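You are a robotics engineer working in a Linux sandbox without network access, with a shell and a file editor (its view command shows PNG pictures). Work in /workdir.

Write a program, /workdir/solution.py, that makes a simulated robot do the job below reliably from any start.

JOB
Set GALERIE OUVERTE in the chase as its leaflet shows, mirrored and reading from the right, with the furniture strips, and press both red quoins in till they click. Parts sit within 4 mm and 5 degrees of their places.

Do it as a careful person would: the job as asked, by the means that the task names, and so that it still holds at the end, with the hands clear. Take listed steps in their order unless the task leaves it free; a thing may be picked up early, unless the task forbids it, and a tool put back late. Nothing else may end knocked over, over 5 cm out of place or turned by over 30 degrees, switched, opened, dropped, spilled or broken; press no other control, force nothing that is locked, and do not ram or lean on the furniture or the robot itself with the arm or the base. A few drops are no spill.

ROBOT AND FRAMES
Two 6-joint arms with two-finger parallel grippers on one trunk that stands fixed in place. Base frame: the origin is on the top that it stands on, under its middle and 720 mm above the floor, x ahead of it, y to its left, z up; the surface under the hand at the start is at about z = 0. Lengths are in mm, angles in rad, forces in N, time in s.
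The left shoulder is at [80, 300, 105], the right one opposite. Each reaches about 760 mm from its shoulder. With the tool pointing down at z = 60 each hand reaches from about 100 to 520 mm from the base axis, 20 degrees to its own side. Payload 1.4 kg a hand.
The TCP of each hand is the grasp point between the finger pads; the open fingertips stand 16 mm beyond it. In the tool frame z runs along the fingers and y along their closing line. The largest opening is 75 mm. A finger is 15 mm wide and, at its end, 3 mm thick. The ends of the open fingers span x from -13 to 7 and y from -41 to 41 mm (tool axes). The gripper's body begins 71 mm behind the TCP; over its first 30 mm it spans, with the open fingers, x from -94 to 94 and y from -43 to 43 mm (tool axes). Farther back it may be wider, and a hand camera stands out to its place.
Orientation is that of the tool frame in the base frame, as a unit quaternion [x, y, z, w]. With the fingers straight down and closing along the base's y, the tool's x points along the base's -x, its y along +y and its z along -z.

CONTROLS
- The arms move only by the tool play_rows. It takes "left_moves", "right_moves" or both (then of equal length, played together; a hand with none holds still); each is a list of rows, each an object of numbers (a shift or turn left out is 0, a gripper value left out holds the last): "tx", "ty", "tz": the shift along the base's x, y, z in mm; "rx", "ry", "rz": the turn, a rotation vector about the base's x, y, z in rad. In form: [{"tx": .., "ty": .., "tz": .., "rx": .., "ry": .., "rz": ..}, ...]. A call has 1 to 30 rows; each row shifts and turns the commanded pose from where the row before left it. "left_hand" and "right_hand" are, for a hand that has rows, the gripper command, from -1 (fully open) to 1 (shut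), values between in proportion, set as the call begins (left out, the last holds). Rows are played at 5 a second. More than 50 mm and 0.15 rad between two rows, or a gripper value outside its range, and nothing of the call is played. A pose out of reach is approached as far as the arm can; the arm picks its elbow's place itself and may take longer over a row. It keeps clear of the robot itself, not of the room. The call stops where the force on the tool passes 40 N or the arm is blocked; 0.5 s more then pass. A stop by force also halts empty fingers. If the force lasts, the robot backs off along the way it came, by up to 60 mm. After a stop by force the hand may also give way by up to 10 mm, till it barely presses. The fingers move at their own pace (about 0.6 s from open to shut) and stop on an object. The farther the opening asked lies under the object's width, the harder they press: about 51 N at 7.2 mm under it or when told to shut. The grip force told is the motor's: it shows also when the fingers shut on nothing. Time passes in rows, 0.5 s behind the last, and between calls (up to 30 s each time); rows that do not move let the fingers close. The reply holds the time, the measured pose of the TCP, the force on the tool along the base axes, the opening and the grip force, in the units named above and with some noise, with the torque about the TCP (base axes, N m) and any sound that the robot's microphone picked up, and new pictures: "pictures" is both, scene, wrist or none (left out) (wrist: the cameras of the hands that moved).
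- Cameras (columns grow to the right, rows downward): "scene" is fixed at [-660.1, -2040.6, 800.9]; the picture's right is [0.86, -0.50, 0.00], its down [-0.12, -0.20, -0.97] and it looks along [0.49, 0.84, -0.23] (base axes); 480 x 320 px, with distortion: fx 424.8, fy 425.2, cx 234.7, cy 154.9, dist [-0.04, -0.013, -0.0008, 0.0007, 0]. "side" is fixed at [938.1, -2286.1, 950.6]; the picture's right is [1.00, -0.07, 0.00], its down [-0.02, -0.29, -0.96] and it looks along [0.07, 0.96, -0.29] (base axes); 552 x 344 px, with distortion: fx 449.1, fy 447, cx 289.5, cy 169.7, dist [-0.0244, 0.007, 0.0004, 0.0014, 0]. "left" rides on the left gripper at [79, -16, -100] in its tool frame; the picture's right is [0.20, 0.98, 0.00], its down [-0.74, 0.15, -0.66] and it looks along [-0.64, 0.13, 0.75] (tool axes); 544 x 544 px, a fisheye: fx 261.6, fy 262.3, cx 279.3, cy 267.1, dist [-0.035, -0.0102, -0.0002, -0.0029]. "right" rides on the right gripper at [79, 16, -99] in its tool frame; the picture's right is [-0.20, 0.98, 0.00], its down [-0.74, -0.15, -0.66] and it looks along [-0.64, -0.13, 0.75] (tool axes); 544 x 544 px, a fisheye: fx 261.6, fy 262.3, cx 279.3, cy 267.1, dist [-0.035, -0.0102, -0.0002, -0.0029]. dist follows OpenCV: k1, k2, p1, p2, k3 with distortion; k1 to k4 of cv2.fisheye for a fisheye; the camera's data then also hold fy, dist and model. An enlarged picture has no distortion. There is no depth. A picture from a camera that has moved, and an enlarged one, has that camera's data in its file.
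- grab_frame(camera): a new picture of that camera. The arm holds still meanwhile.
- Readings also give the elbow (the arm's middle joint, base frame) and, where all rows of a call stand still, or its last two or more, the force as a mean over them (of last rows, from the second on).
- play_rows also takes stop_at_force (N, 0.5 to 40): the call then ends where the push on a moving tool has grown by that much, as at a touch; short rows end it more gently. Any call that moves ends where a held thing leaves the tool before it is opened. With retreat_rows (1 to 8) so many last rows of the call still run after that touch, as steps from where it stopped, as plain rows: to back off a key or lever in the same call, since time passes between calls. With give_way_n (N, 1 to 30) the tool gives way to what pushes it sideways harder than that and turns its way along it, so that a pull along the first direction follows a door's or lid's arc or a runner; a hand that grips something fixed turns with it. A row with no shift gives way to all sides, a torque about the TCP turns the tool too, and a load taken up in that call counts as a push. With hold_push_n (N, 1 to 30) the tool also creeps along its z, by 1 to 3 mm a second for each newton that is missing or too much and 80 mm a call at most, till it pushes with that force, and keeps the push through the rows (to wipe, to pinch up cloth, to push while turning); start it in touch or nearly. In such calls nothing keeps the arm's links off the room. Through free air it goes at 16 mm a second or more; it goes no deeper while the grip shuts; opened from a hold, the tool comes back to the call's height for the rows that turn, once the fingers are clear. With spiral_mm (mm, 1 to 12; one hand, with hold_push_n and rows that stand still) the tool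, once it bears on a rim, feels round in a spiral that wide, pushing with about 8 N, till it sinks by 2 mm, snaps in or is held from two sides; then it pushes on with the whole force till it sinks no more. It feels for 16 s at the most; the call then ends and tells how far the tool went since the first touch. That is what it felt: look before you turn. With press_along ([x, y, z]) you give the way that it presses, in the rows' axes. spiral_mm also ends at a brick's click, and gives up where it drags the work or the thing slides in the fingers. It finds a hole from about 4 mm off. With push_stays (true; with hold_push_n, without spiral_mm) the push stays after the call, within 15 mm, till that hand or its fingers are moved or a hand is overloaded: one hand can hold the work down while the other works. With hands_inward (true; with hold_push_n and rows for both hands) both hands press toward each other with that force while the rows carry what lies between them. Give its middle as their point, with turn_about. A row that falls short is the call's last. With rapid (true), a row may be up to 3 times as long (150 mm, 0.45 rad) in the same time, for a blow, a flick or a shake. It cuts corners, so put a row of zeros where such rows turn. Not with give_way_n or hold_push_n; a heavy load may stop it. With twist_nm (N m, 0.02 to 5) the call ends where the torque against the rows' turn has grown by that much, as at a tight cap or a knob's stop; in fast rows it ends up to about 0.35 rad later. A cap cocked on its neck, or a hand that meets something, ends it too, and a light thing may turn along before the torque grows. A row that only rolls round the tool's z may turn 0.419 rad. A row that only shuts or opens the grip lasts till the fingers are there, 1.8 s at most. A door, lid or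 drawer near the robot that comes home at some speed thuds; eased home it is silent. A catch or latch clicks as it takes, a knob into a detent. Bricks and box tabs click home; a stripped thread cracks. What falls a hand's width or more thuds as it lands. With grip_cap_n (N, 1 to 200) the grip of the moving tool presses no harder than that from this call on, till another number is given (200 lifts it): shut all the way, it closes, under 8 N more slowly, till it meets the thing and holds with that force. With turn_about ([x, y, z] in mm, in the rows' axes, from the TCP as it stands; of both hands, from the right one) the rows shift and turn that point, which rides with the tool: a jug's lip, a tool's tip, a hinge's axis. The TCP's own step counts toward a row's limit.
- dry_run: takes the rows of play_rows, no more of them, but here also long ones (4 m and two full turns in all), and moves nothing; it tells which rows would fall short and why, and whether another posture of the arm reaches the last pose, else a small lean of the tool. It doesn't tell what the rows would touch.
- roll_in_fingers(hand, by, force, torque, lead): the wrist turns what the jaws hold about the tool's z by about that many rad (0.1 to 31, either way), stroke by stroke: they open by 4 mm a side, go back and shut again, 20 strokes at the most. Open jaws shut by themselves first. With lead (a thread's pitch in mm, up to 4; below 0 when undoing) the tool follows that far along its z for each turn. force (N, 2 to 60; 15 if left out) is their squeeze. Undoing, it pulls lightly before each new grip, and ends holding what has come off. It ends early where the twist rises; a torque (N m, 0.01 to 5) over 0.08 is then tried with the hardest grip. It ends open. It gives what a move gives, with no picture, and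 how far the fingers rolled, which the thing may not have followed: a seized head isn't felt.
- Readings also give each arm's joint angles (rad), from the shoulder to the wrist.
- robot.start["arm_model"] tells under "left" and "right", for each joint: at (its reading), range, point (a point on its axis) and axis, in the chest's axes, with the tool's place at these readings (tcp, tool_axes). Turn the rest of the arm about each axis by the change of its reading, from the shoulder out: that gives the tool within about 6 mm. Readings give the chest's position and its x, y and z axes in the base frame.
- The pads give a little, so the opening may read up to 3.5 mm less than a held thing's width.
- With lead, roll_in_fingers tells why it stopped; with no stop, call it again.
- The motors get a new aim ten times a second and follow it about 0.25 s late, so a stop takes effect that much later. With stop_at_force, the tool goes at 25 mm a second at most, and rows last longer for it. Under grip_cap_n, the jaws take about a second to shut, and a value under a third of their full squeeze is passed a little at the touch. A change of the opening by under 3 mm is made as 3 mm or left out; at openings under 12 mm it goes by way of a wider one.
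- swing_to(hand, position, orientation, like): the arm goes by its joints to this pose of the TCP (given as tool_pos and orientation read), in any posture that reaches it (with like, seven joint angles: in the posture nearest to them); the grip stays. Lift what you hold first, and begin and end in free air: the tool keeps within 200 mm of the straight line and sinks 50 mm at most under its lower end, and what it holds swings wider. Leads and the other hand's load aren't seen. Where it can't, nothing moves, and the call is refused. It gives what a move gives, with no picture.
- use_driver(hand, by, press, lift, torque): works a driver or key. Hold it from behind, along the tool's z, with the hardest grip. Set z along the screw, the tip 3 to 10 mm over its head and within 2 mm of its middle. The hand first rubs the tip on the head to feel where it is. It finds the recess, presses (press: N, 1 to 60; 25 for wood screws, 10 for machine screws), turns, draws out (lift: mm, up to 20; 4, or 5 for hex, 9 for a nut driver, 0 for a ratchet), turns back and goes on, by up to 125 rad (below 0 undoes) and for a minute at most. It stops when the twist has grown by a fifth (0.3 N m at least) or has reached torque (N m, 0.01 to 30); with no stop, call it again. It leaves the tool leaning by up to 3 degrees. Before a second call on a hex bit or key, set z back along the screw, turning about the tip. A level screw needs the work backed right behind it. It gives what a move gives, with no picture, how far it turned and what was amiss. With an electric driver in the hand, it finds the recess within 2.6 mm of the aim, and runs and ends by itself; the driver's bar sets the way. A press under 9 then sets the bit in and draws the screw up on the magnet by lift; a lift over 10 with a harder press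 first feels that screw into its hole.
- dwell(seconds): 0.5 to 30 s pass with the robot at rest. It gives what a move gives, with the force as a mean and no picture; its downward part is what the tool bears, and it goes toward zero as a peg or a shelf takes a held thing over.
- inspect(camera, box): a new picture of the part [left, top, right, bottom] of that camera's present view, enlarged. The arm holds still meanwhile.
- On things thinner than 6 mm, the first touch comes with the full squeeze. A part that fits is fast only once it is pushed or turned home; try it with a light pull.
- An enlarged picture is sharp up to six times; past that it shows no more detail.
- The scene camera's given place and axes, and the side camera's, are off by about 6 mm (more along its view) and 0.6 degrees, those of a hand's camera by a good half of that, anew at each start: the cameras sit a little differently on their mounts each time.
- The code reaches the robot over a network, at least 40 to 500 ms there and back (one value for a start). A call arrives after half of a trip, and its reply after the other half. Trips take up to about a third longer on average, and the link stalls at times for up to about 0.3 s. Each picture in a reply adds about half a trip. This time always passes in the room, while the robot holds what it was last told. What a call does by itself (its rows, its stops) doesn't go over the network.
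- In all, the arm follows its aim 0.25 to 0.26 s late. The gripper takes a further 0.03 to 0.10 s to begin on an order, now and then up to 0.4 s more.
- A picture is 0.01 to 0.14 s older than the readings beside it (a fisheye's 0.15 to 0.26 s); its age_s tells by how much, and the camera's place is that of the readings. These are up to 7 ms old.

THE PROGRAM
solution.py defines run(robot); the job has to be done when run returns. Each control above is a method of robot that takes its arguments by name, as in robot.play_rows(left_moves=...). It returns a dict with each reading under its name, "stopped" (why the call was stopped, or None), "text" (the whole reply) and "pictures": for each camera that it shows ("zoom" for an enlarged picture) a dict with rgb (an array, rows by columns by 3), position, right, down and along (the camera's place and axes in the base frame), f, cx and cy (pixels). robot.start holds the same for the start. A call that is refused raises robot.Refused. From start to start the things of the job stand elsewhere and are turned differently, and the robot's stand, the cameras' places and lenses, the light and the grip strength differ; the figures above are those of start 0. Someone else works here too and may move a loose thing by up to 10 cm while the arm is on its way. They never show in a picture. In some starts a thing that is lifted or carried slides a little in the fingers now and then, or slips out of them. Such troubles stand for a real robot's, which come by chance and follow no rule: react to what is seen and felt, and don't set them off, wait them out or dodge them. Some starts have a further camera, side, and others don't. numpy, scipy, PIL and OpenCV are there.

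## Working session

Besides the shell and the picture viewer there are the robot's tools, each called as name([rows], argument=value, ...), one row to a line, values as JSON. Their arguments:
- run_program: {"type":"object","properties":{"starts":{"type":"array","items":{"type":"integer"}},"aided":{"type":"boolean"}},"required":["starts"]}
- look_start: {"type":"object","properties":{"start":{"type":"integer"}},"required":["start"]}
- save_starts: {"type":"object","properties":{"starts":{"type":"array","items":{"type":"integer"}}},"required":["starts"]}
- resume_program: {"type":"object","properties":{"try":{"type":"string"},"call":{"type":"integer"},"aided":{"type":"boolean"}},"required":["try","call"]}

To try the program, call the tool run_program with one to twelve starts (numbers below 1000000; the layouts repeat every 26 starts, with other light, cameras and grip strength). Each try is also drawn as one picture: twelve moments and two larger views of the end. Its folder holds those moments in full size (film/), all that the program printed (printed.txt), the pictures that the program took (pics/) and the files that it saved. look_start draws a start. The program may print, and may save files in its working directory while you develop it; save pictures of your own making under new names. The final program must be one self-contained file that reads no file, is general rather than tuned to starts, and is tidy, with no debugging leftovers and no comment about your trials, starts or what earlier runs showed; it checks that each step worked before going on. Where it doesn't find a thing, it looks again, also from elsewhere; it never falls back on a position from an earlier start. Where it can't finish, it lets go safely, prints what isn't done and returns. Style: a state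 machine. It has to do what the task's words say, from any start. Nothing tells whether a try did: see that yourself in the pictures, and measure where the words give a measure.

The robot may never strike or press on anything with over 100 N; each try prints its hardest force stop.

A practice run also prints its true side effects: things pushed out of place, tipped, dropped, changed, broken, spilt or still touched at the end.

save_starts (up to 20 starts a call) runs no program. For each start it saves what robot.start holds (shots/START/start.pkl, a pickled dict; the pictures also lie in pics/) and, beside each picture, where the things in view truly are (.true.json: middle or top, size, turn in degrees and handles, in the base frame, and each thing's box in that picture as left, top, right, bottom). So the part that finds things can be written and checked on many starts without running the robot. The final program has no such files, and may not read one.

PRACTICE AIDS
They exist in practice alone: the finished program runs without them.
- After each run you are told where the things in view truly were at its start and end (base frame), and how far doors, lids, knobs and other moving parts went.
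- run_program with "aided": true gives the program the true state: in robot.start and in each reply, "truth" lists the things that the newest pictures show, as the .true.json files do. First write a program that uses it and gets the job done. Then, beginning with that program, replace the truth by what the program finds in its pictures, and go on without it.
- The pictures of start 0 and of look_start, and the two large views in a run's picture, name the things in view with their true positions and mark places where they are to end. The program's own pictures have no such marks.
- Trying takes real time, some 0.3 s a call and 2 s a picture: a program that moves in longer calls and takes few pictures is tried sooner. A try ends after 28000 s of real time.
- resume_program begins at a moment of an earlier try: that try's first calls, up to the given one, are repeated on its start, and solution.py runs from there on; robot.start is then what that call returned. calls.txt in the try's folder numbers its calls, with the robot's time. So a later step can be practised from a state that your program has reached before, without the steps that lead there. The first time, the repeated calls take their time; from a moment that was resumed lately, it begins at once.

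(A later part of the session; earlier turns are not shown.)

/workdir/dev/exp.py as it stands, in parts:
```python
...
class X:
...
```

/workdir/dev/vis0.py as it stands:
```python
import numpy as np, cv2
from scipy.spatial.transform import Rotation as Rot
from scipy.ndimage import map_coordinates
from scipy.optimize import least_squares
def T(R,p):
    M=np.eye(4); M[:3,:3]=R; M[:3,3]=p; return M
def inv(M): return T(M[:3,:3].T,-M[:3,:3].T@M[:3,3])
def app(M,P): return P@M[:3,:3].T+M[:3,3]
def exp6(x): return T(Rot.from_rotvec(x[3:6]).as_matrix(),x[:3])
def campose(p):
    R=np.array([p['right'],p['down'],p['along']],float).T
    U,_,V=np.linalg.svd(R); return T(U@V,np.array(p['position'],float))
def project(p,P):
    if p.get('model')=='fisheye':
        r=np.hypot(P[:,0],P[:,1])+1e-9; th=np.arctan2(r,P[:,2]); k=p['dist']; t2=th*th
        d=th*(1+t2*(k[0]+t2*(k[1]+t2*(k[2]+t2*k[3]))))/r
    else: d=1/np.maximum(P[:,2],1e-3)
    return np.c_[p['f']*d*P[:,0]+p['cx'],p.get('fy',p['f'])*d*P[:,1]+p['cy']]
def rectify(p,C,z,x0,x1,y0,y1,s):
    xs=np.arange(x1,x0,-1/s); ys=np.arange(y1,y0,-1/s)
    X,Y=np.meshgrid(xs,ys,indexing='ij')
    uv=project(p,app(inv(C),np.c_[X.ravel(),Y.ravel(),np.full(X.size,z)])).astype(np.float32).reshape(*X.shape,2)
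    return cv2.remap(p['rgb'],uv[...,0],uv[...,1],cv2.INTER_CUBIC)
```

View /tmp/m.png

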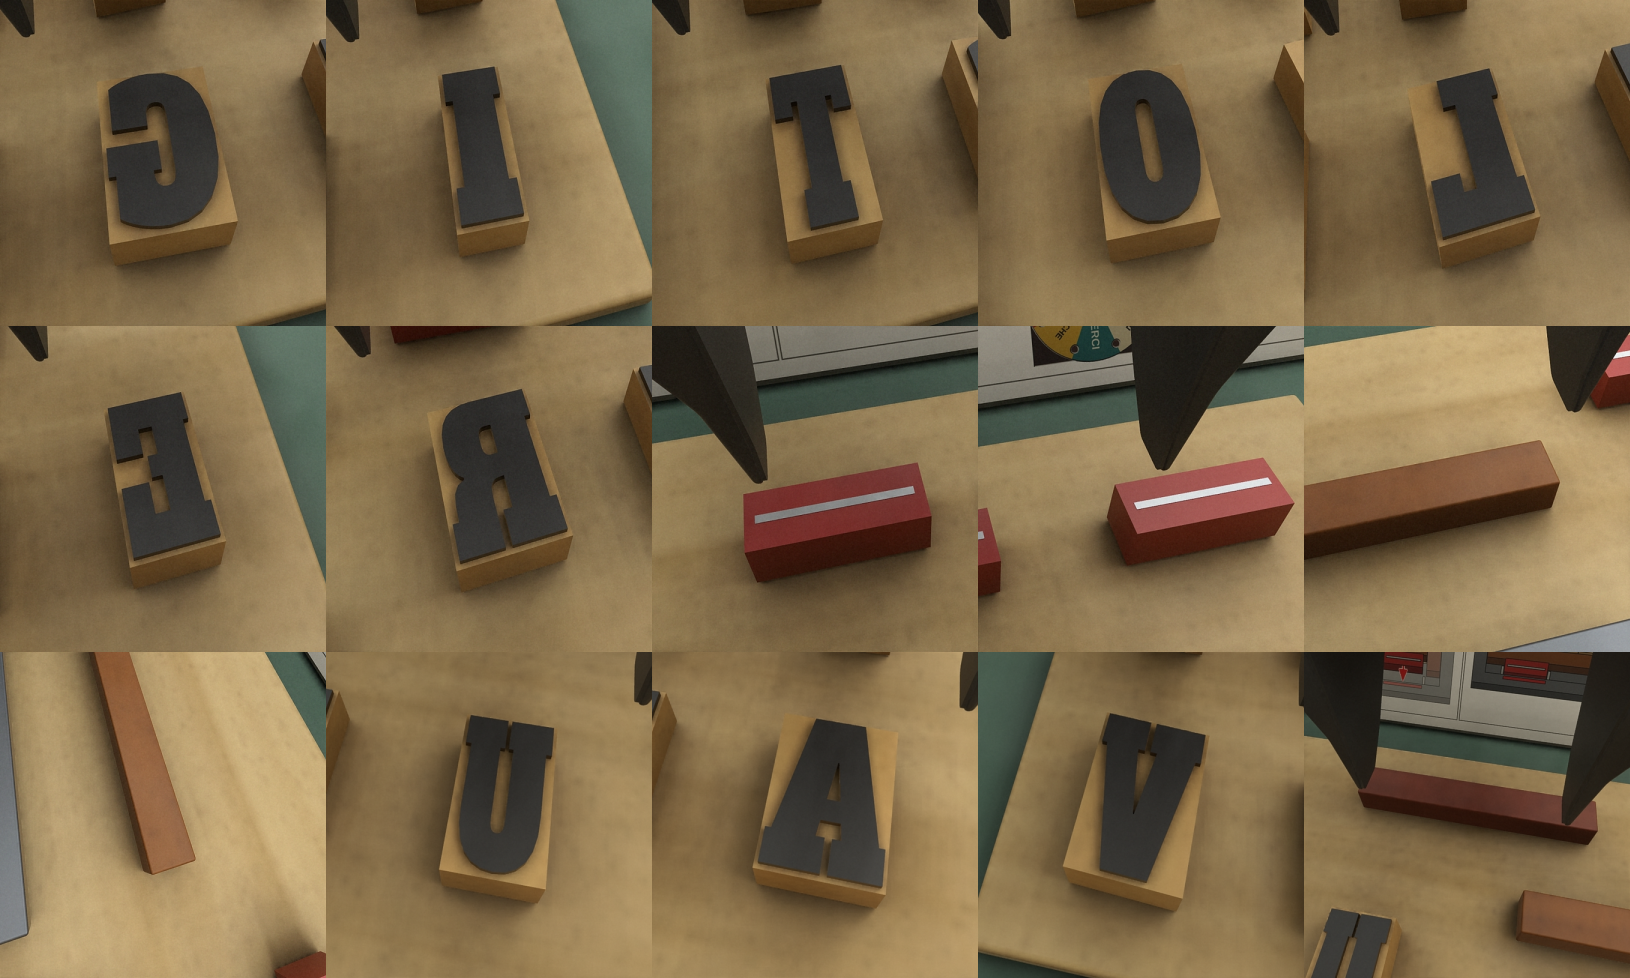

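View /tmp/m2.png

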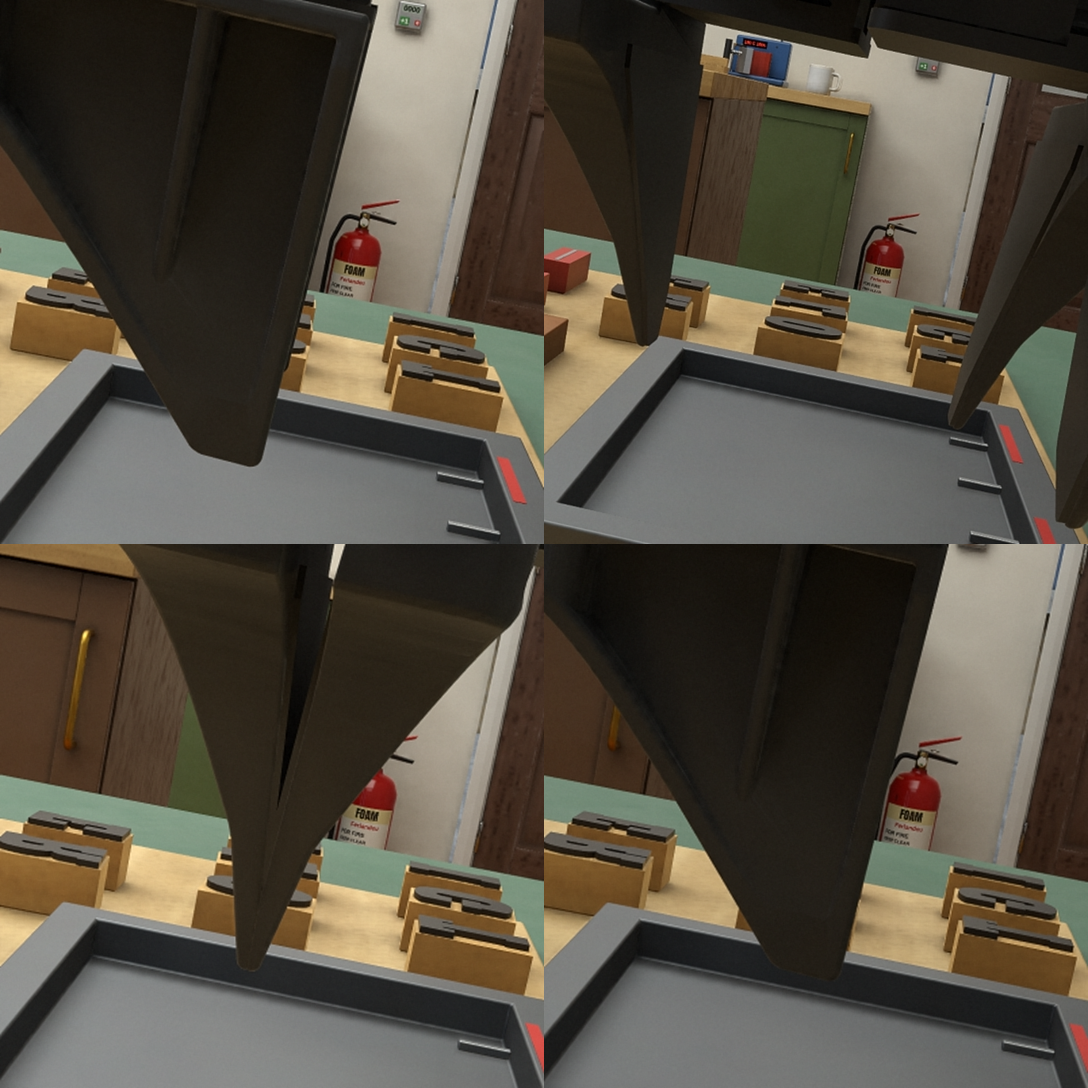

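```bash
cd /workdir; cat > /tmp/a.py <<'EOF'
import sys; sys.path.insert(0,'/workdir/dev')
from vis0 import *
import pickle
L=pickle.load(open('runs/009_start0/log.pkl','rb'))
E=[e for e in L if e['tag']=='fing']
outs=[]
for e,mode,off in zip(E,'xyyx',(40,0,0,3)):
    p=e['r']['pictures']['zoom']; C=campose(p); l=e['last']
    Tl=T(Rot.from_quat(l['right_orientation']).as_matrix(),np.array(l['right_tool_pos']))
    s=6; a=np.arange(-55,55,1/s); z=np.arange(-75,35,1/s); Z,A=np.meshgrid(z,a,indexing='ij')
    P=np.c_[A.ravel(),np.full(A.size,off),Z.ravel()] if mode=='x' else np.c_[np.full(A.size,off),A.ravel(),Z.ravel()]
    uv=project(p,app(inv(C)@Tl,P)).astype(np.float32).reshape(*A.shape,2)
    im=cv2.remap((255*(p['rgb']/255)**0.6).astype(np.uint8),uv[...,0],uv[...,1],cv2.INTER_CUBIC)
    for v in range(-50,55,10): cv2.line(im,((v+55)*s,0),((v+55)*s,700),(0,255,0) if v else (255,0,0),1)
    for v in range(-70,35,10): cv2.line(im,(0,(v+75)*s),(700,(v+75)*s),(0,255,0) if v else (255,0,0),1)
    outs.append(im)
cv2.imwrite('/tmp/m.png',np.vstack([np.hstack(outs[:2]),np.hstack(outs[2:])])[...,::-1])
EOF
python3 /tmp/a.py
```

```text
(no output)
```

View /tmp/m.png

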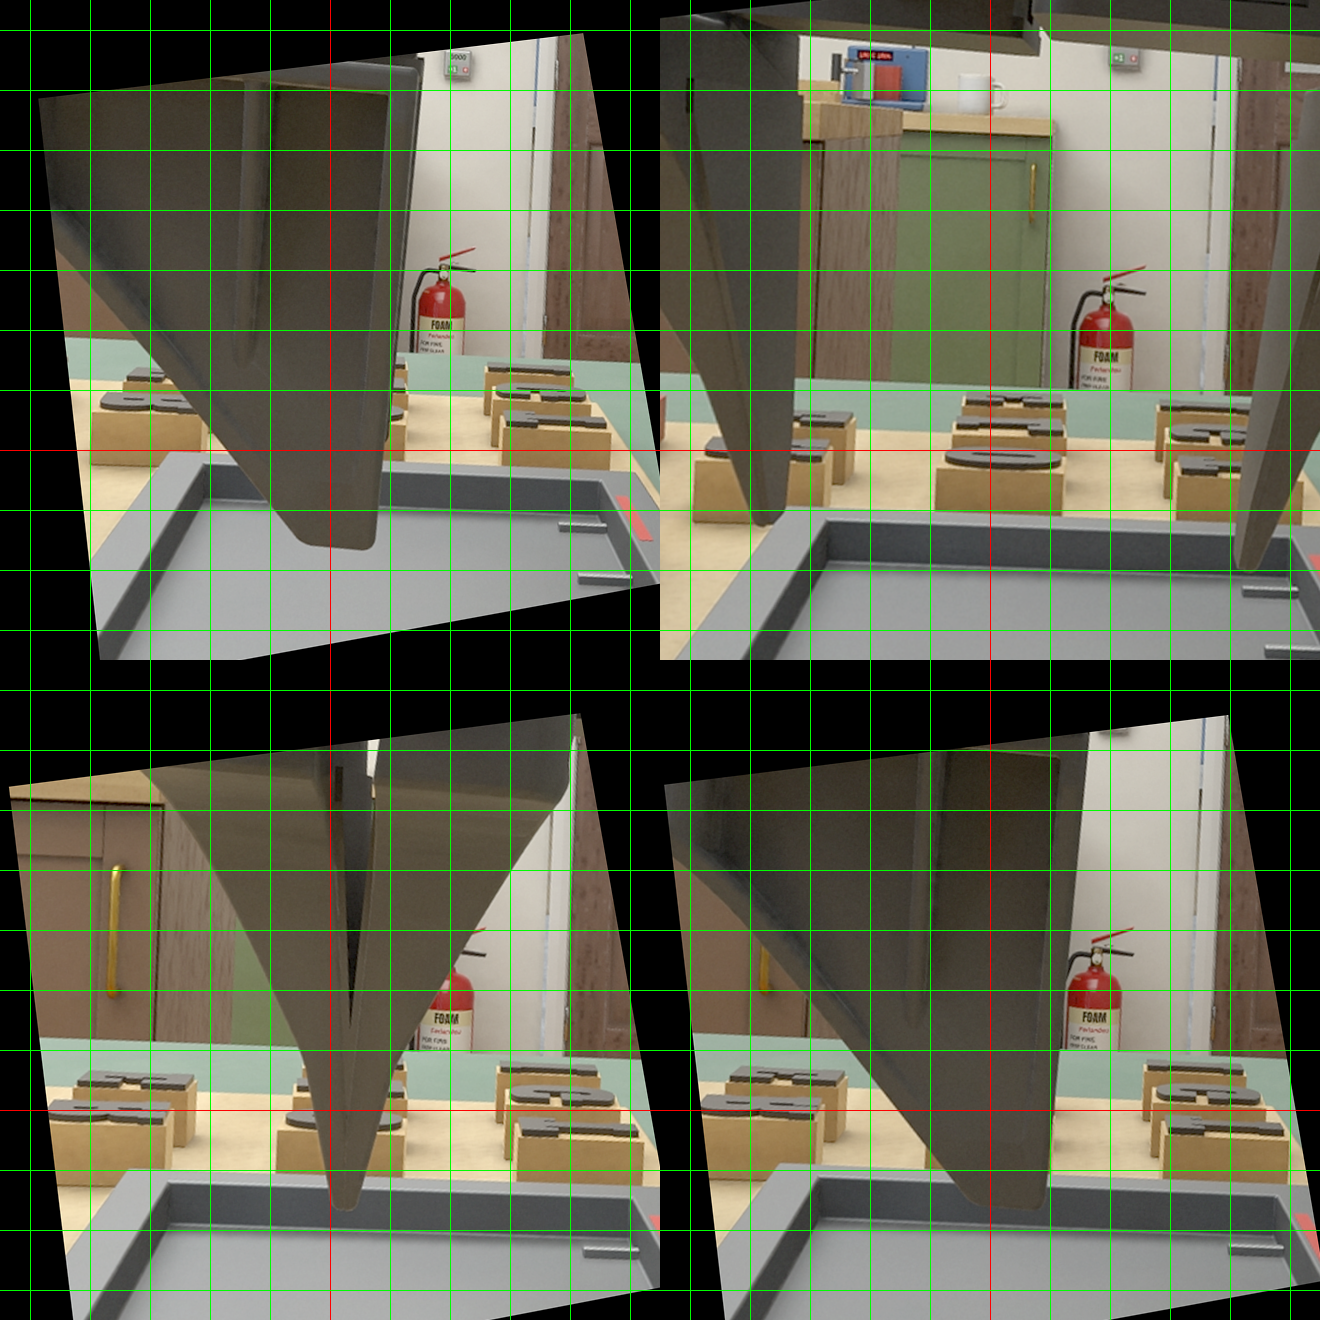

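```bash
cd /workdir
cat > dev/p1_model.py <<'EOF'
"""Sets GALERIE OUVERTE in the chase, adds the furniture and presses the quoins home.

The hand cameras are located against a model of the things on the board, so that every
move is made in the board's frame and not by the motors' readings alone.  The right hand
sets all parts; the left hand passes over those that lie beyond the right one's reach.
Lengths are in mm and angles in rad.
"""
import cv2
import numpy as np
from scipy.spatial.transform import Rotation

# ---------------------------------------------------------------------------- poses


def pose(position=(0, 0, 0), rotation=None):
    matrix = np.eye(4)
    matrix[:3, 3] = position
    if rotation is not None:
        matrix[:3, :3] = rotation
    return matrix


def turn(vector):
    return pose(rotation=Rotation.from_rotvec(vector).as_matrix())


def flat(x, y, z, yaw=0.0):
    return pose((x, y, z)) @ turn((0, 0, yaw))


def inverse(matrix):
    return pose(-matrix[:3, :3].T @ matrix[:3, 3], matrix[:3, :3].T)


def apply(matrix, points):
    return np.asarray(points, float) @ matrix[:3, :3].T + matrix[:3, 3]


def nudged(matrix, step):
    """The pose shifted by step[:3] and turned about its own origin by step[3:]."""
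    return pose(matrix[:3, 3] + step[:3], turn(step[3:])[:3, :3] @ matrix[:3, :3])


def difference(matrix, other):
    """The step that nudges other to matrix."""
    rotation = Rotation.from_matrix(matrix[:3, :3] @ other[:3, :3].T)
    return np.r_[matrix[:3, 3] - other[:3, 3], rotation.as_rotvec()]


def yaw_of(matrix):
    return np.arctan2(-matrix[0, 1], matrix[1, 1])


def wrap(angle, period=2 * np.pi):
    return (angle + period / 2) % period - period / 2


def length(vector):
    return float(np.linalg.norm(vector))


# ---------------------------------------------------------------------------- the things
# A thing's origin is the middle of its underside.  As set in the chase, its x points
# away from the robot and its y to the left.

BOARD_TOP = 12.0
BOARD_SIZE = (320.0, 800.0, 12.0)
CHASE_SIZE = (168.0, 234.0, 16.0)
HOLLOW = (138.0, 204.0)
FLOOR = 3.0
SEATS = (-55.0, 55.0)
LETTER_DEPTH, LETTER_HEIGHT, SHOULDER = 42.0, 23.0, 20.0
LETTER_WIDTH = {"G": 31.0, "A": 33.0, "L": 25.6, "E": 24.0, "R": 29.5, "I": 17.5,
                "O": 27.7, "U": 26.4, "V": 30.0, "T": 23.0}
BAR_SIZE = {"long strip": (17.0, 186.0, 16.0), "short strip": (17.0, 119.0, 16.0),
            "quoin": (18.0, 50.0, 22.0)}

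#GLYPHS#

# Usual colours of the materials: lit from above, and on a side.
COLOURS = {
    "table": ((85, 115, 95), (85, 115, 95)),
    "board": ((200, 165, 108), (130, 98, 55)),
    "wood": ((190, 148, 80), (135, 96, 45)),
    "ink": ((62, 61, 62), (35, 33, 30)),
    "iron": ((112, 116, 124), (42, 44, 48)),
    "white": ((200, 200, 200), (90, 90, 90)),
    "mark": ((185, 55, 55), (185, 55, 55)),
    "long strip": ((142, 82, 48), (78, 40, 18)),
    "short strip": ((102, 48, 42), (55, 20, 14)),
    "quoin": ((165, 52, 56), (95, 20, 18)),
}
MATERIAL = {name: 2 * index for index, name in enumerate(COLOURS)}
PALETTE = np.array([colour for pair in COLOURS.values() for colour in pair], float)
GLYPH_SCALE = 8


def block(size, centre=(0.0, 0.0), foot=0.0):
    low = np.array([centre[0] - size[0] / 2, centre[1] - size[1] / 2, foot])
    return low, low + size


def points_along(start, end, spacing, margin):
    span = length(end - start)
    count = max(int((span - 2 * margin) / spacing), 1)
    share = (margin + (np.arange(count) + 0.5) * (span - 2 * margin) / count) / span
    return start + share[:, None] * (end - start), np.tile((end - start) / span, (count, 1))


def box_edges(low, high, spacing, top_only=False):
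    ring = np.array([(low[0], low[1]), (high[0], low[1]), (high[0], high[1]), (low[0], high[1])])
    lines = []
    for here, there in zip(ring, np.roll(ring, -1, axis=0)):
        lines.append((np.r_[here, high[2]], np.r_[there, high[2]]))
        if not top_only:
            lines.append((np.r_[here, low[2]], np.r_[there, low[2]]))
            lines.append((np.r_[here, low[2]], np.r_[here, high[2]]))
    return [points_along(a, b, spacing, 1.2) for a, b in lines if length(b - a) > 3]


class Thing:
    """A rigid thing made of boxes, with points on its edges for fitting it to pictures."""

    def __init__(self, kind, place=None):
        self.kind = kind
        self.pose = np.eye(4) if place is None else place
        self.is_letter = kind in LETTER_WIDTH
        self.glyph = None
        if kind == "board":
            self.size = np.array(BOARD_SIZE)
            self.boxes = [(*block(self.size), "board")]
            edges = box_edges(*block(self.size), 5.0)
        elif kind == "chase":
            edges = self._shape_chase()
        elif self.is_letter:
            self.size = np.array([LETTER_DEPTH, LETTER_WIDTH[kind], LETTER_HEIGHT])
            body = block((*self.size[:2], SHOULDER))
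            self.boxes = [(*body, "wood")]
            edges = box_edges(*body, 3.0)
        else:
            self.size = np.array(BAR_SIZE[kind])
            self.boxes = [(*block(self.size), kind)]
            edges = box_edges(*block(self.size), 2.0)
            if kind == "quoin":
                stripe = block((2.4, 44.0, 0.05), foot=self.size[2])
                self.boxes.append((*stripe, "white"))
                edges += box_edges(*stripe, 3.0, top_only=True)
        self.relief_from = sum(len(points) for points, _ in edges)
        if self.is_letter and kind in GLYPHS:
            edges += self._shape_glyph()
        self.points = np.vstack([points for points, _ in edges])
        self.tangents = np.vstack([tangents for _, tangents in edges])

    def _shape_chase(self):
        self.size = np.array(CHASE_SIZE)
        depth, width, height = CHASE_SIZE
        rim = (depth - HOLLOW[0]) / 2
        self.boxes = [(*block((depth, width, FLOOR)), "iron")]
        for side in (-1, 1):
            self.boxes.append((*block((rim, width, height), (side * (depth - rim) / 2, 0)), "iron"))
            self.boxes.append((*block((depth, rim, height), (0, side * (width - rim) / 2)), "iron"))
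        edges = box_edges(*block(self.size), 2.5)
        edges += box_edges(*block((*HOLLOW, height)), 2.5, top_only=True)
        for seat in SEATS:
            mark = block((4.0, 50.0, 0.05), (-HOLLOW[0] / 2 - 4.0, seat), height)
            self.boxes.append((*mark, "mark"))
            edges += box_edges(*mark, 2.5, top_only=True)
            for side in (-1, 1):
                tick = block((16.0, 2.5, 3.0), (-HOLLOW[0] / 2 + 8.0, seat + side * 27.0), FLOOR)
                self.boxes.append((*tick, "white"))
        return edges

    def _shape_glyph(self):
        outlines = [np.array(ring.split(), float).reshape(-1, 2) / 10 for ring in GLYPHS[self.kind]]
        self.glyph = np.zeros((48 * GLYPH_SCALE, 48 * GLYPH_SCALE), np.uint8)
        cv2.fillPoly(self.glyph, [np.round((ring[:, ::-1] + 24) * GLYPH_SCALE).astype(np.int32)
                                  for ring in outlines], 1)
        edges = []
        for ring in outlines:
            corners = np.c_[ring, np.full(len(ring), LETTER_HEIGHT)]
            for a, b in zip(corners, np.roll(corners, -1, axis=0)):
                if length(b - a) > 1.5:
                    edges.append(points_along(a, b, 1.6, 0.5))
        return edges

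    def inked(self, points):
        cell = np.clip(np.round((points[:, :2] + 24) * GLYPH_SCALE), 0, len(self.glyph) - 1).astype(int)
        return self.glyph[cell[:, 0], cell[:, 1]] > 0

    def edges_from(self, eye):
        """Edge points and their directions in the board's frame, as they show from the eye."""
        points = self.points.copy()
        relief, along = points[self.relief_from:], self.tangents[self.relief_from:]
        to_eye = apply(inverse(self.pose), eye) - relief
        facing = along[:, 1] * to_eye[:, 0] - along[:, 0] * to_eye[:, 1] > 0
        relief[facing, 2] = SHOULDER
        return apply(self.pose, points), self.tangents @ self.pose[:3, :3].T

    def hit(self, eye, rays):
        """For each ray, the distance to this thing and the index of the colour met there."""
        eye, rays = apply(inverse(self.pose), eye), rays @ self.pose[:3, :3]
        rays = np.where(np.abs(rays) < 1e-9, 1e-9, rays)
        distance, colour = np.full(len(rays), np.inf), np.zeros(len(rays), int)
        for low, high, material in self.boxes:
            first, second = (low - eye) / rays, (high - eye) / rays
            entries = np.minimum(first, second)
            entry = entries.max(axis=1)
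            met = (entry <= np.maximum(first, second).min(axis=1)) & (entry > 0) & (entry < distance)
            distance[met] = entry[met]
            colour[met] = MATERIAL[material] + (np.abs(self.pose[2, entries[met].argmax(axis=1)]) < 0.7)
        if self.glyph is not None:
            for level in np.linspace(LETTER_HEIGHT, SHOULDER + 0.05, 4):
                entry = (level - eye[2]) / rays[:, 2]
                met = (entry > 0) & (entry < distance) & self.inked(eye + entry[:, None] * rays)
                distance[met] = entry[met]
                colour[met] = MATERIAL["ink"] + (level < LETTER_HEIGHT)
        return distance, colour

    @property
    def centre(self):
        return apply(self.pose, (0, 0, self.size[2] / 2))

    def footprint(self, margin=0.0):
        signs = np.array([(-1, -1), (1, -1), (1, 1), (-1, 1)])
        return apply(self.pose, np.c_[signs * (self.size[:2] / 2 + margin), np.zeros(4)])[:, :2]


def cast(things, eye, rays):
    """For each ray: the distance, the index of the thing (-1 for the table) and the colour met."""
    distance = eye[2] / np.maximum(-rays[:, 2], 1e-6)
    owner, colour = np.full(len(rays), -1), np.full(len(rays), MATERIAL["table"])
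    for index, thing in enumerate(things):
        offset = thing.centre - eye
        near = np.flatnonzero(offset @ offset - (rays @ offset) ** 2 < thing.size @ thing.size / 4 + 1)
        if len(near):
            reach, met_colour = thing.hit(eye, rays[near])
            met = reach < distance[near]
            distance[near[met]], owner[near[met]], colour[near[met]] = reach[met], index, met_colour[met]
    return distance, owner, colour


EOF
cat > dev/p2_vision.py <<'EOF'
# ---------------------------------------------------------------------------- pictures

TIP = 16.0
# Sections of a finger: height in the tool's z, its span in x, and its thickness.
FINGER = ((TIP, -6.0, 6.5, 2.2), (-10.0, -27.0, 7.0, 8.0), (-35.0, -48.0, 8.0, 19.0),
          (-58.0, -52.0, 9.0, 36.0), (-72.0, -52.0, 12.0, 36.0))
PALM = np.array([(x, y, z) for x in (-55, 0, 42) for y in (-56, -20, 20, 56) for z in (-68, -100, -150)])


def finger_corners(section, side, opening):
    height, back, front, thickness = section
    return [(x, side * (opening / 2 + y), height) for x in (back, front) for y in (0, thickness)]


class View:
    """A hand camera's picture, with the camera's pose in the board's frame."""

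    def __init__(self, picture, camera, mount, opening):
        self.picture, self.pose = picture, camera
        self.rgb = picture["rgb"].astype(np.float32)
        self.focal = np.array([picture["f"], picture.get("fy", picture["f"])])
        self.middle = np.array([picture["cx"], picture["cy"]])
        self.lens = picture["dist"] if picture.get("model") == "fisheye" else None
        self.clear = self._clear_pixels(mount, opening)

    @property
    def eye(self):
        return self.pose[:3, 3]

    def _bend(self, angle):
        k, square = self.lens, angle * angle
        return 1 + square * (k[0] + square * (k[1] + square * (k[2] + square * k[3])))

    def pixels_of(self, local):
        if self.lens is None:
            scale = 1 / np.maximum(local[:, 2], 1e-3)
        else:
            radius = np.hypot(local[:, 0], local[:, 1]) + 1e-9
            angle = np.minimum(np.arctan2(radius, local[:, 2]), 1.3)
            scale = angle * self._bend(angle) / radius
        return local[:, :2] * scale[:, None] * self.focal + self.middle

    def project(self, points):
        return self.pixels_of(apply(inverse(self.pose), points))

    def rays(self, pixels):
        plane = (pixels - self.middle) / self.focal
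        radius = np.hypot(plane[:, 0], plane[:, 1]) + 1e-9
        angle = np.arctan(radius) if self.lens is None else radius
        for _ in range(0 if self.lens is None else 6):
            angle = radius / self._bend(np.minimum(angle, 1.3))
        return np.c_[plane * (np.sin(angle) / radius)[:, None], np.cos(angle)] @ self.pose[:3, :3].T

    def _clear_pixels(self, mount, opening):
        """Marks the pixels that show the room, and not the hand or the lens's dark rim."""
        rows, columns = self.rgb.shape[:2]
        clear = np.zeros((rows, columns), np.uint8)
        if self.lens is None:
            clear[3:-3, 3:-3] = 1
        else:
            cv2.circle(clear, tuple(int(v) for v in np.round(self.middle)), min(rows, columns) // 2 - 6, 1, -1)
            clear[:3], clear[-3:], clear[:, :3], clear[:, -3:] = 0, 0, 0, 0
        solids = [finger_corners(a, side, opening) + finger_corners(b, side, opening)
                  for side in (-1, 1) for a, b in zip(FINGER, FINGER[1:])]
        for solid in solids + [PALM]:
            hull = cv2.convexHull(np.round(self.pixels_of(apply(inverse(mount), solid))).astype(np.int32))
            cv2.fillConvexPoly(clear, hull, 0)
        return cv2.erode(clear, np.ones((7, 7), np.uint8))

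    def is_clear(self, pixels):
        cell = np.round(np.clip(pixels, 0, np.array(self.clear.shape[::-1]) - 1)).astype(int)
        return self.clear[cell[..., 1], cell[..., 0]] > 0

    def colours_at(self, pixels):
        pixels = pixels.astype(np.float32)
        return cv2.remap(self.rgb, pixels[..., 0], pixels[..., 1], cv2.INTER_LINEAR)


def tone(rgb):
    """Brightness, redness and greenness on a log scale, where a colour cast is only an offset."""
    red, green, blue = np.moveaxis(np.log(np.maximum(rgb, 0) + 10.0), -1, 0)
    return np.stack([(red + green + blue) / 3, red - blue, green - (red + blue) / 2], axis=-1)


PALETTE_TONE = tone(PALETTE)


def expected_edges(view, things, wanted):
    """The visible edge points of the wanted things, with the change of tone across each."""
    parts = [thing.edges_from(view.eye) for thing in wanted]
    owner = np.concatenate([np.full(len(points), things.index(thing))
                            for thing, (points, _) in zip(wanted, parts)])
    points, tangents = (np.vstack(column) for column in zip(*parts))
    pixels = view.project(points)
    along = view.project(points + 0.5 * tangents) - pixels
    stretch = np.linalg.norm(along, axis=1) + 1e-9
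    normals = along[:, ::-1] * (1, -1) / stretch[:, None]
    keep = view.is_clear(pixels) & (stretch > 0.15)
    owner, points, pixels, normals, stretch = (a[keep] for a in (owner, points, pixels, normals, stretch))
    offset = points - view.eye
    reach = np.linalg.norm(offset, axis=1)
    rays = np.vstack([offset / reach[:, None]] + [view.rays(pixels + s * normals) for s in (-1.6, -0.3, 0.3, 1.6)])
    distance, _, colour = (a.reshape(5, -1) for a in cast(things, view.eye, rays))
    change = PALETTE_TONE[colour[4]] - PALETTE_TONE[colour[1]]
    contrast = np.linalg.norm(change / (0.3, 0.12, 0.08), axis=1)
    keep = ((distance[0] > reach - 0.7) & (contrast > 1.1)
            & (colour[1] // 2 == colour[2] // 2) & (colour[3] // 2 == colour[4] // 2) & (colour[2] != colour[3]))
    weight = np.minimum(stretch * 2.5, 1.0) * np.minimum(contrast / 3, 1.0)
    return tuple(a[keep] for a in (owner, points, pixels, normals, change, weight))


def find_edges(view, pixels, normals, change, radius, count=3):
    """Searches along each normal for steps of the expected kind; gives their offsets and merits."""
    offsets = np.arange(-radius - 2, radius + 2.01, 0.5)
    line = pixels[:, None] + offsets[None, :, None] * normals[:, None]
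    side = normals[:, None, ::-1] * (0.8, -0.8)
    profile = sum(view.colours_at(line + k * side) for k in (-1, 0, 1)) / 3
    tones = tone(profile)
    seen = tones[:, 8:] - tones[:, :-8]
    spread = (0.25, 0.07, 0.05) + np.abs(change) * (0.45, 0.3, 0.3) + 0.12 * np.abs(change[:, 1:]).max(axis=1)[:, None]
    direction = change / spread ** 2
    response = np.einsum("nsk,nk->ns", seen, direction) / np.einsum("nk,nk->n", change, direction)[:, None]
    mismatch = (((seen - change[:, None]) / spread[:, None]) ** 2).sum(axis=2)
    per_channel = direction @ np.array([(1 / 3, 1 / 3, 1 / 3), (1, 0, -1), (-0.5, 1, -0.5)])
    level = (profile[:, 8:] + profile[:, :-8]) / 2 + 10
    slope = (profile[:, 6:-2] + profile[:, 5:-3] - profile[:, 3:-5] - profile[:, 2:-6])
    step = profile[:, 8:] - profile[:, :-8]
    axis = step + 0.5 * step * (per_channel[:, None] * step > 0)
    sharp = np.einsum("nsk,nsk->ns", slope, axis) / (np.linalg.norm(axis, axis=2) + 1e-6)
    before, here, after = sharp[:, :-2], sharp[:, 1:-1], sharp[:, 2:]
    peak = (here >= before) & (here > after) & (response[:, 1:-1] > 0.3) & view.is_clear(line[:, 5:-5])
    merit = peak * np.minimum(response[:, 1:-1], 1.0) / (1 + mismatch[:, 1:-1] / 4)
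    place = offsets[5:-5] + 0.25 * (before - after) / np.minimum(before - 2 * here + after, -1e-6)
    best = np.argsort(-merit, axis=1)[:, :count]
    return np.take_along_axis(place, best, axis=1), np.take_along_axis(merit, best, axis=1)


def fit(view, things, spreads, radii=(10, 6, 3, 2)):
    """Moves the view and the things in spreads so that the things' edges meet those in the picture.

    spreads gives, for the view and for each thing that is to be used, how far it may be off in
    x, y, z and about these axes (0 for what is known).  Returns for each thing the number of its
    edge points in sight and the share of them that were found.
    """
    used = [thing for thing in things if thing in spreads]
    movers = [view] + used
    slot = np.zeros(len(things), int)
    slot[[things.index(thing) for thing in used]] = np.arange(1, len(movers))
    starts = [mover.pose for mover in movers]
    stiffness = 1 / np.maximum(np.concatenate([spreads[mover] for mover in movers]), 1e-6) ** 2
    for radius in radii:
        owner, points, pixels, normals, change, weight = expected_edges(view, things, used)
        if len(owner) < 5:
            return {thing: (0, 0.0) for thing in used}
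        owner = slot[owner]
        place, merit = find_edges(view, pixels, normals, change, radius)
        frames = np.array([mover.pose for mover in movers])[owner]
        local = np.einsum("nji,nj->ni", frames[:, :3, :3], points - frames[:, :3, 3])
        rows = np.arange(len(owner))
        for scale in np.geomspace(0.6 * radius, max(0.25 * radius, 0.6), 4):
            frames = np.array([mover.pose for mover in movers])[owner]
            lever = np.einsum("nij,nj->ni", frames[:, :3, :3], local)
            points = lever + frames[:, :3, 3]
            now = view.project(points)
            gaps = place - np.einsum("nk,nk->n", now - pixels, normals)[:, None]
            liking = merit / (1 + (gaps / scale) ** 2) ** 2
            choice = liking.argmax(axis=1)
            gap, trust = gaps[rows, choice], liking[rows, choice] * weight / scale ** 2
            pull = np.stack([np.einsum("nk,nk->n", view.project(points + 0.1 * axis) - now, normals) * 10
                             for axis in np.eye(3)], axis=1)
            jacobian = np.zeros((len(owner), len(movers), 6))
            jacobian[:, 0] = -np.c_[pull, np.cross(points - view.eye, pull)]
            jacobian[rows, owner] = np.c_[pull, np.cross(lever, pull)]
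            jacobian = jacobian.reshape(len(owner), -1)
            drift = np.concatenate([difference(mover.pose, start) for mover, start in zip(movers, starts)])
            step = np.linalg.solve((jacobian.T * trust) @ jacobian + np.diag(stiffness),
                                   jacobian.T @ (trust * gap) - stiffness * drift)
            for mover, part in zip(movers, step.reshape(-1, 6)):
                mover.pose = nudged(mover.pose, part)
    found = (np.abs(gap) < 1.0) & (merit[rows, choice] > 0.15)
    sight = np.bincount(owner, weight, len(movers))
    shares = np.bincount(owner, weight * found, len(movers)) / np.maximum(sight, 1e-6)
    return {thing: (sight[index], shares[index]) for index, thing in enumerate(movers) if index}


EOF
cat > dev/build.sh <<'EOF'
#!/bin/bash
cd /workdir/dev
python3 - <<'PY'
import os
s=''.join(open(f).read() for f in ('p1_model.py','p2_vision.py','p2b_detect.py','p3_arm.py','p4_job.py') if os.path.exists(f))
s=s.replace('#GLYPHS#\n',open('glyphs.txt').read() if os.path.exists('glyphs.txt') else 'GLYPHS = {}\n')
open('main.py','w').write(s.rstrip()+'\n')
PY
EOF
chmod +x dev/build.sh; dev/build.sh
cat > dev/dbg.py <<'EOF'
import sys, pickle; sys.path.insert(0,'/workdir/dev')
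import main as M
from main import *
np.set_printoptions(precision=2,suppress=True,linewidth=200)
def campose(p):
    R=np.array([p['right'],p['down'],p['along']],float).T
    U,_,V=np.linalg.svd(R); return pose(p['position'],U@V)
def toolpose(r,h): return pose(r[h+'_tool_pos'],Rotation.from_quat(r[h+'_orientation']).as_matrix())
def mkview(e):
    p=list(e['r']['pictures'].values())[0]; C=campose(p); h=e['hand']; Tl=toolpose(e['last'],h)
    v=View(p,C,inverse(Tl)@C,e['last'][h+'_grip_width']); v.read=C.copy(); v.tool=Tl; v.q=np.array(e['last'][h+'_joint angles']); v.hand=h
    return v
def draw(v,things,s=2,wanted=None,mask=True):
    im=cv2.resize(v.picture['rgb'],None,fx=s,fy=s,interpolation=cv2.INTER_CUBIC).copy()
    if mask:
        cs,_=cv2.findContours(cv2.resize(v.clear,None,fx=s,fy=s,interpolation=cv2.INTER_NEAREST),cv2.RETR_LIST,cv2.CHAIN_APPROX_NONE)
        cv2.drawContours(im,cs,-1,(0,120,255),1)
    o,P,px,n,ch,w=expected_edges(v,things,wanted or things)
    if len(o):
        pl,me=find_edges(v,px,n,ch,2)
        ok=((np.abs(pl)<1)&(me>0.15)).any(1)
        for u,k in zip(px,ok):
            c=np.round((u+0.5)*s-0.5).astype(int); im[c[1]:c[1]+2,c[0]:c[0]+2]=(0,255,0) if k else (255,0,255)
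    return im[::-1,::-1]
def mont(I,c,o='/tmp/m.png',s=1):
    I=[cv2.resize(i,None,fx=s,fy=s,interpolation=cv2.INTER_AREA) for i in I]; I+=[I[0]*0]*(-len(I)%c)
    cv2.imwrite(o,np.vstack([np.hstack(I[i:i+c]) for i in range(0,len(I),c)])[...,::-1])
def rect(v,z,x0,x1,y0,y1,s):
    xs=np.arange(x1,x0,-1/s); ys=np.arange(y1,y0,-1/s); X,Y=np.meshgrid(xs,ys,indexing='ij')
    uv=v.project(np.c_[X.ravel(),Y.ravel(),np.full(X.size,z)]).astype(np.float32).reshape(*X.shape,2)
    return cv2.remap(v.picture['rgb'],uv[...,0],uv[...,1],cv2.INTER_CUBIC)
D=np.radians
START0=[('G',229,-344,-3),('A',307,251,0),('L',309,-344,3),('E',389,-344,-1),('R',227,251,2),('I',229,-404,-2),('E',387,316,1),('O',308,-284,-2),('U',387,251,1),('V',227,316,-3),('E',307,316,0),('R',388,-284,3),('T',228,-284,-1),('E',309,-404,2),('long strip',423,96,0),('long strip',423,-134,0),('short strip',473,216,0),('chase',288,-114,0)]
def world0(): return [Thing(k,flat(x,y,12,D(a))) for k,x,y,a in START0]
FIX=np.zeros(6); CAM=np.array([8,8,8,.06,.06,.06])
EOF
cat > /tmp/a.py <<'EOF'
import sys; sys.path.insert(0,'/workdir/dev')
from dbg import *
import time
L=pickle.load(open('runs/008_start0/log.pkl','rb'))
ims=[]
ch=Thing('chase',flat(288,-114,12)); bd=Thing('board',flat(340,-40,0))
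for e in L:
    if e['tag'] in('cal','steppic'):
        v=mkview(e); t=time.time()
        q=fit(v,[bd,ch],{v:CAM,ch:FIX},radii=(24,16,10,6,3,2))
        print(v.tool[:3,3],np.degrees(yaw_of(v.tool)).round(),'%d %.2f'%q[ch],difference(v.pose@inverse(v.read)@v.tool,v.tool)*[1,1,1,57.3,57.3,57.3],round(time.time()-t,2))
        ims.append(draw(v,[bd,ch],wanted=[ch],s=1))
mont(ims[8:17],3)
EOF
python3 /tmp/a.py
```

```text
[ 336.8 -113.6   91.4] 90.0 499 0.92 [-7.87  5.81  4.25  0.77 -3.57 -0.7 ] 0.09
[ 325.4 -115.3   88.6] 90.0 481 0.92 [-6.78  4.56  3.88  0.67 -3.53 -0.9 ] 0.07
[ 328.  -114.8   89.8] 90.0 479 0.92 [-7.85  5.74  3.98  0.74 -3.64 -0.68] 0.07
[ 330.3 -107.    90.1] 90.0 496 0.92 [-6.79  4.51  4.19  0.86 -3.52 -0.97] 0.07
[ 329.4 -119.3   88.7] 90.0 478 0.92 [-7.7   5.78  4.04  0.63 -3.62 -0.63] 0.07
[ 329.1 -116.1   89.8] 90.0 481 0.92 [-7.13  4.5   4.12  0.69 -3.68 -0.88] 0.07
[ 330.7 -114.5   97.1] 90.0 518 0.92 [-6.86  5.18  3.76  0.86 -3.55 -0.9 ] 0.07
[ 330.3 -113.5   86. ] 90.0 471 0.92 [-7.16  4.35  4.27  0.75 -3.66 -0.89] 0.07
[ 330.8 -114.5   90.1] 90.0 474 0.92 [-7.36  5.01  3.98  0.77 -3.74 -0.85] 0.07
[ 329.9 -112.5  127. ] 0.0 625 0.84 [-3.33  7.58  2.17 -0.03 -3.31 -0.64] 0.09
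[ 298.9 -179.7   98.2] -0.0 513 0.89 [-3.32  5.54  2.57 -0.3  -3.48 -0.62] 0.08
[301.4 -40.1  99.7] 0.0 485 0.88 [-3.35  6.95  1.39  0.12 -3.37 -0.96] 0.08
[ 358.7 -114.4   72. ] -0.0 335 1.00 [-4.16  6.23  3.01 -0.24 -3.53 -0.76] 0.05
[ 298.7 -114.8   67.6] 45.0 407 0.97 [-4.58  5.6   2.4   0.57 -3.34 -1.  ] 0.07
[ 338.4 -189.5   68.5] 90.0 343 0.71 [-7.16 -0.25  6.14  0.04 -4.   -0.68] 0.05
[ 339.5 -114.6   69.3] 90.0 411 0.91 [-8.18  4.34  5.5   0.74 -4.74 -0.91] 0.06
[336.7 -29.5  69.4] 90.0 339 0.94 [-6.47  4.43  3.31  1.29 -3.22 -1.1 ] 0.05
[269.3 -32.2  68.2] 90.0 348 0.98 [-7.06  5.96  1.93  1.42 -2.82 -0.77] 0.06
[ 267.1 -110.    68.4] 90.0 377 0.98 [-7.98  6.01  2.24  1.03 -3.7  -0.57] 0.06
[ 267.2 -189.6   70.8] 90.0 252 0.64 [-5.96  0.44  4.29  0.54 -3.27 -0.68] 0.04
[ 271.7 -249.3   89.7] 90.0 146 0.17 [-0.92 -6.5   7.48 -0.02 -1.33  0.14] 0.03
[ 300.7 -302.3  110.3] 90.0 139 0.33 [-1.28 -1.29  5.51  0.45 -2.2   0.47] 0.03
[ 298.8 -114.7  149.6] 90.0 561 0.91 [-6.87  5.38  3.26  1.12 -3.23 -0.91] 0.08
[ 300.3 -112.5  149. ] 1.0 580 0.87 [-6.57  8.68  4.66  0.56 -3.33 -0.75] 0.09
[280.6  -0.9  90.7] 90.0 339 0.97 [-7.17  6.03  1.75  1.5  -2.89 -1.18] 0.06
[281.5  37.5  90.1] 90.0 272 0.95 [-8.54  6.91 -0.47  1.2  -3.71 -1.07] 0.05
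```

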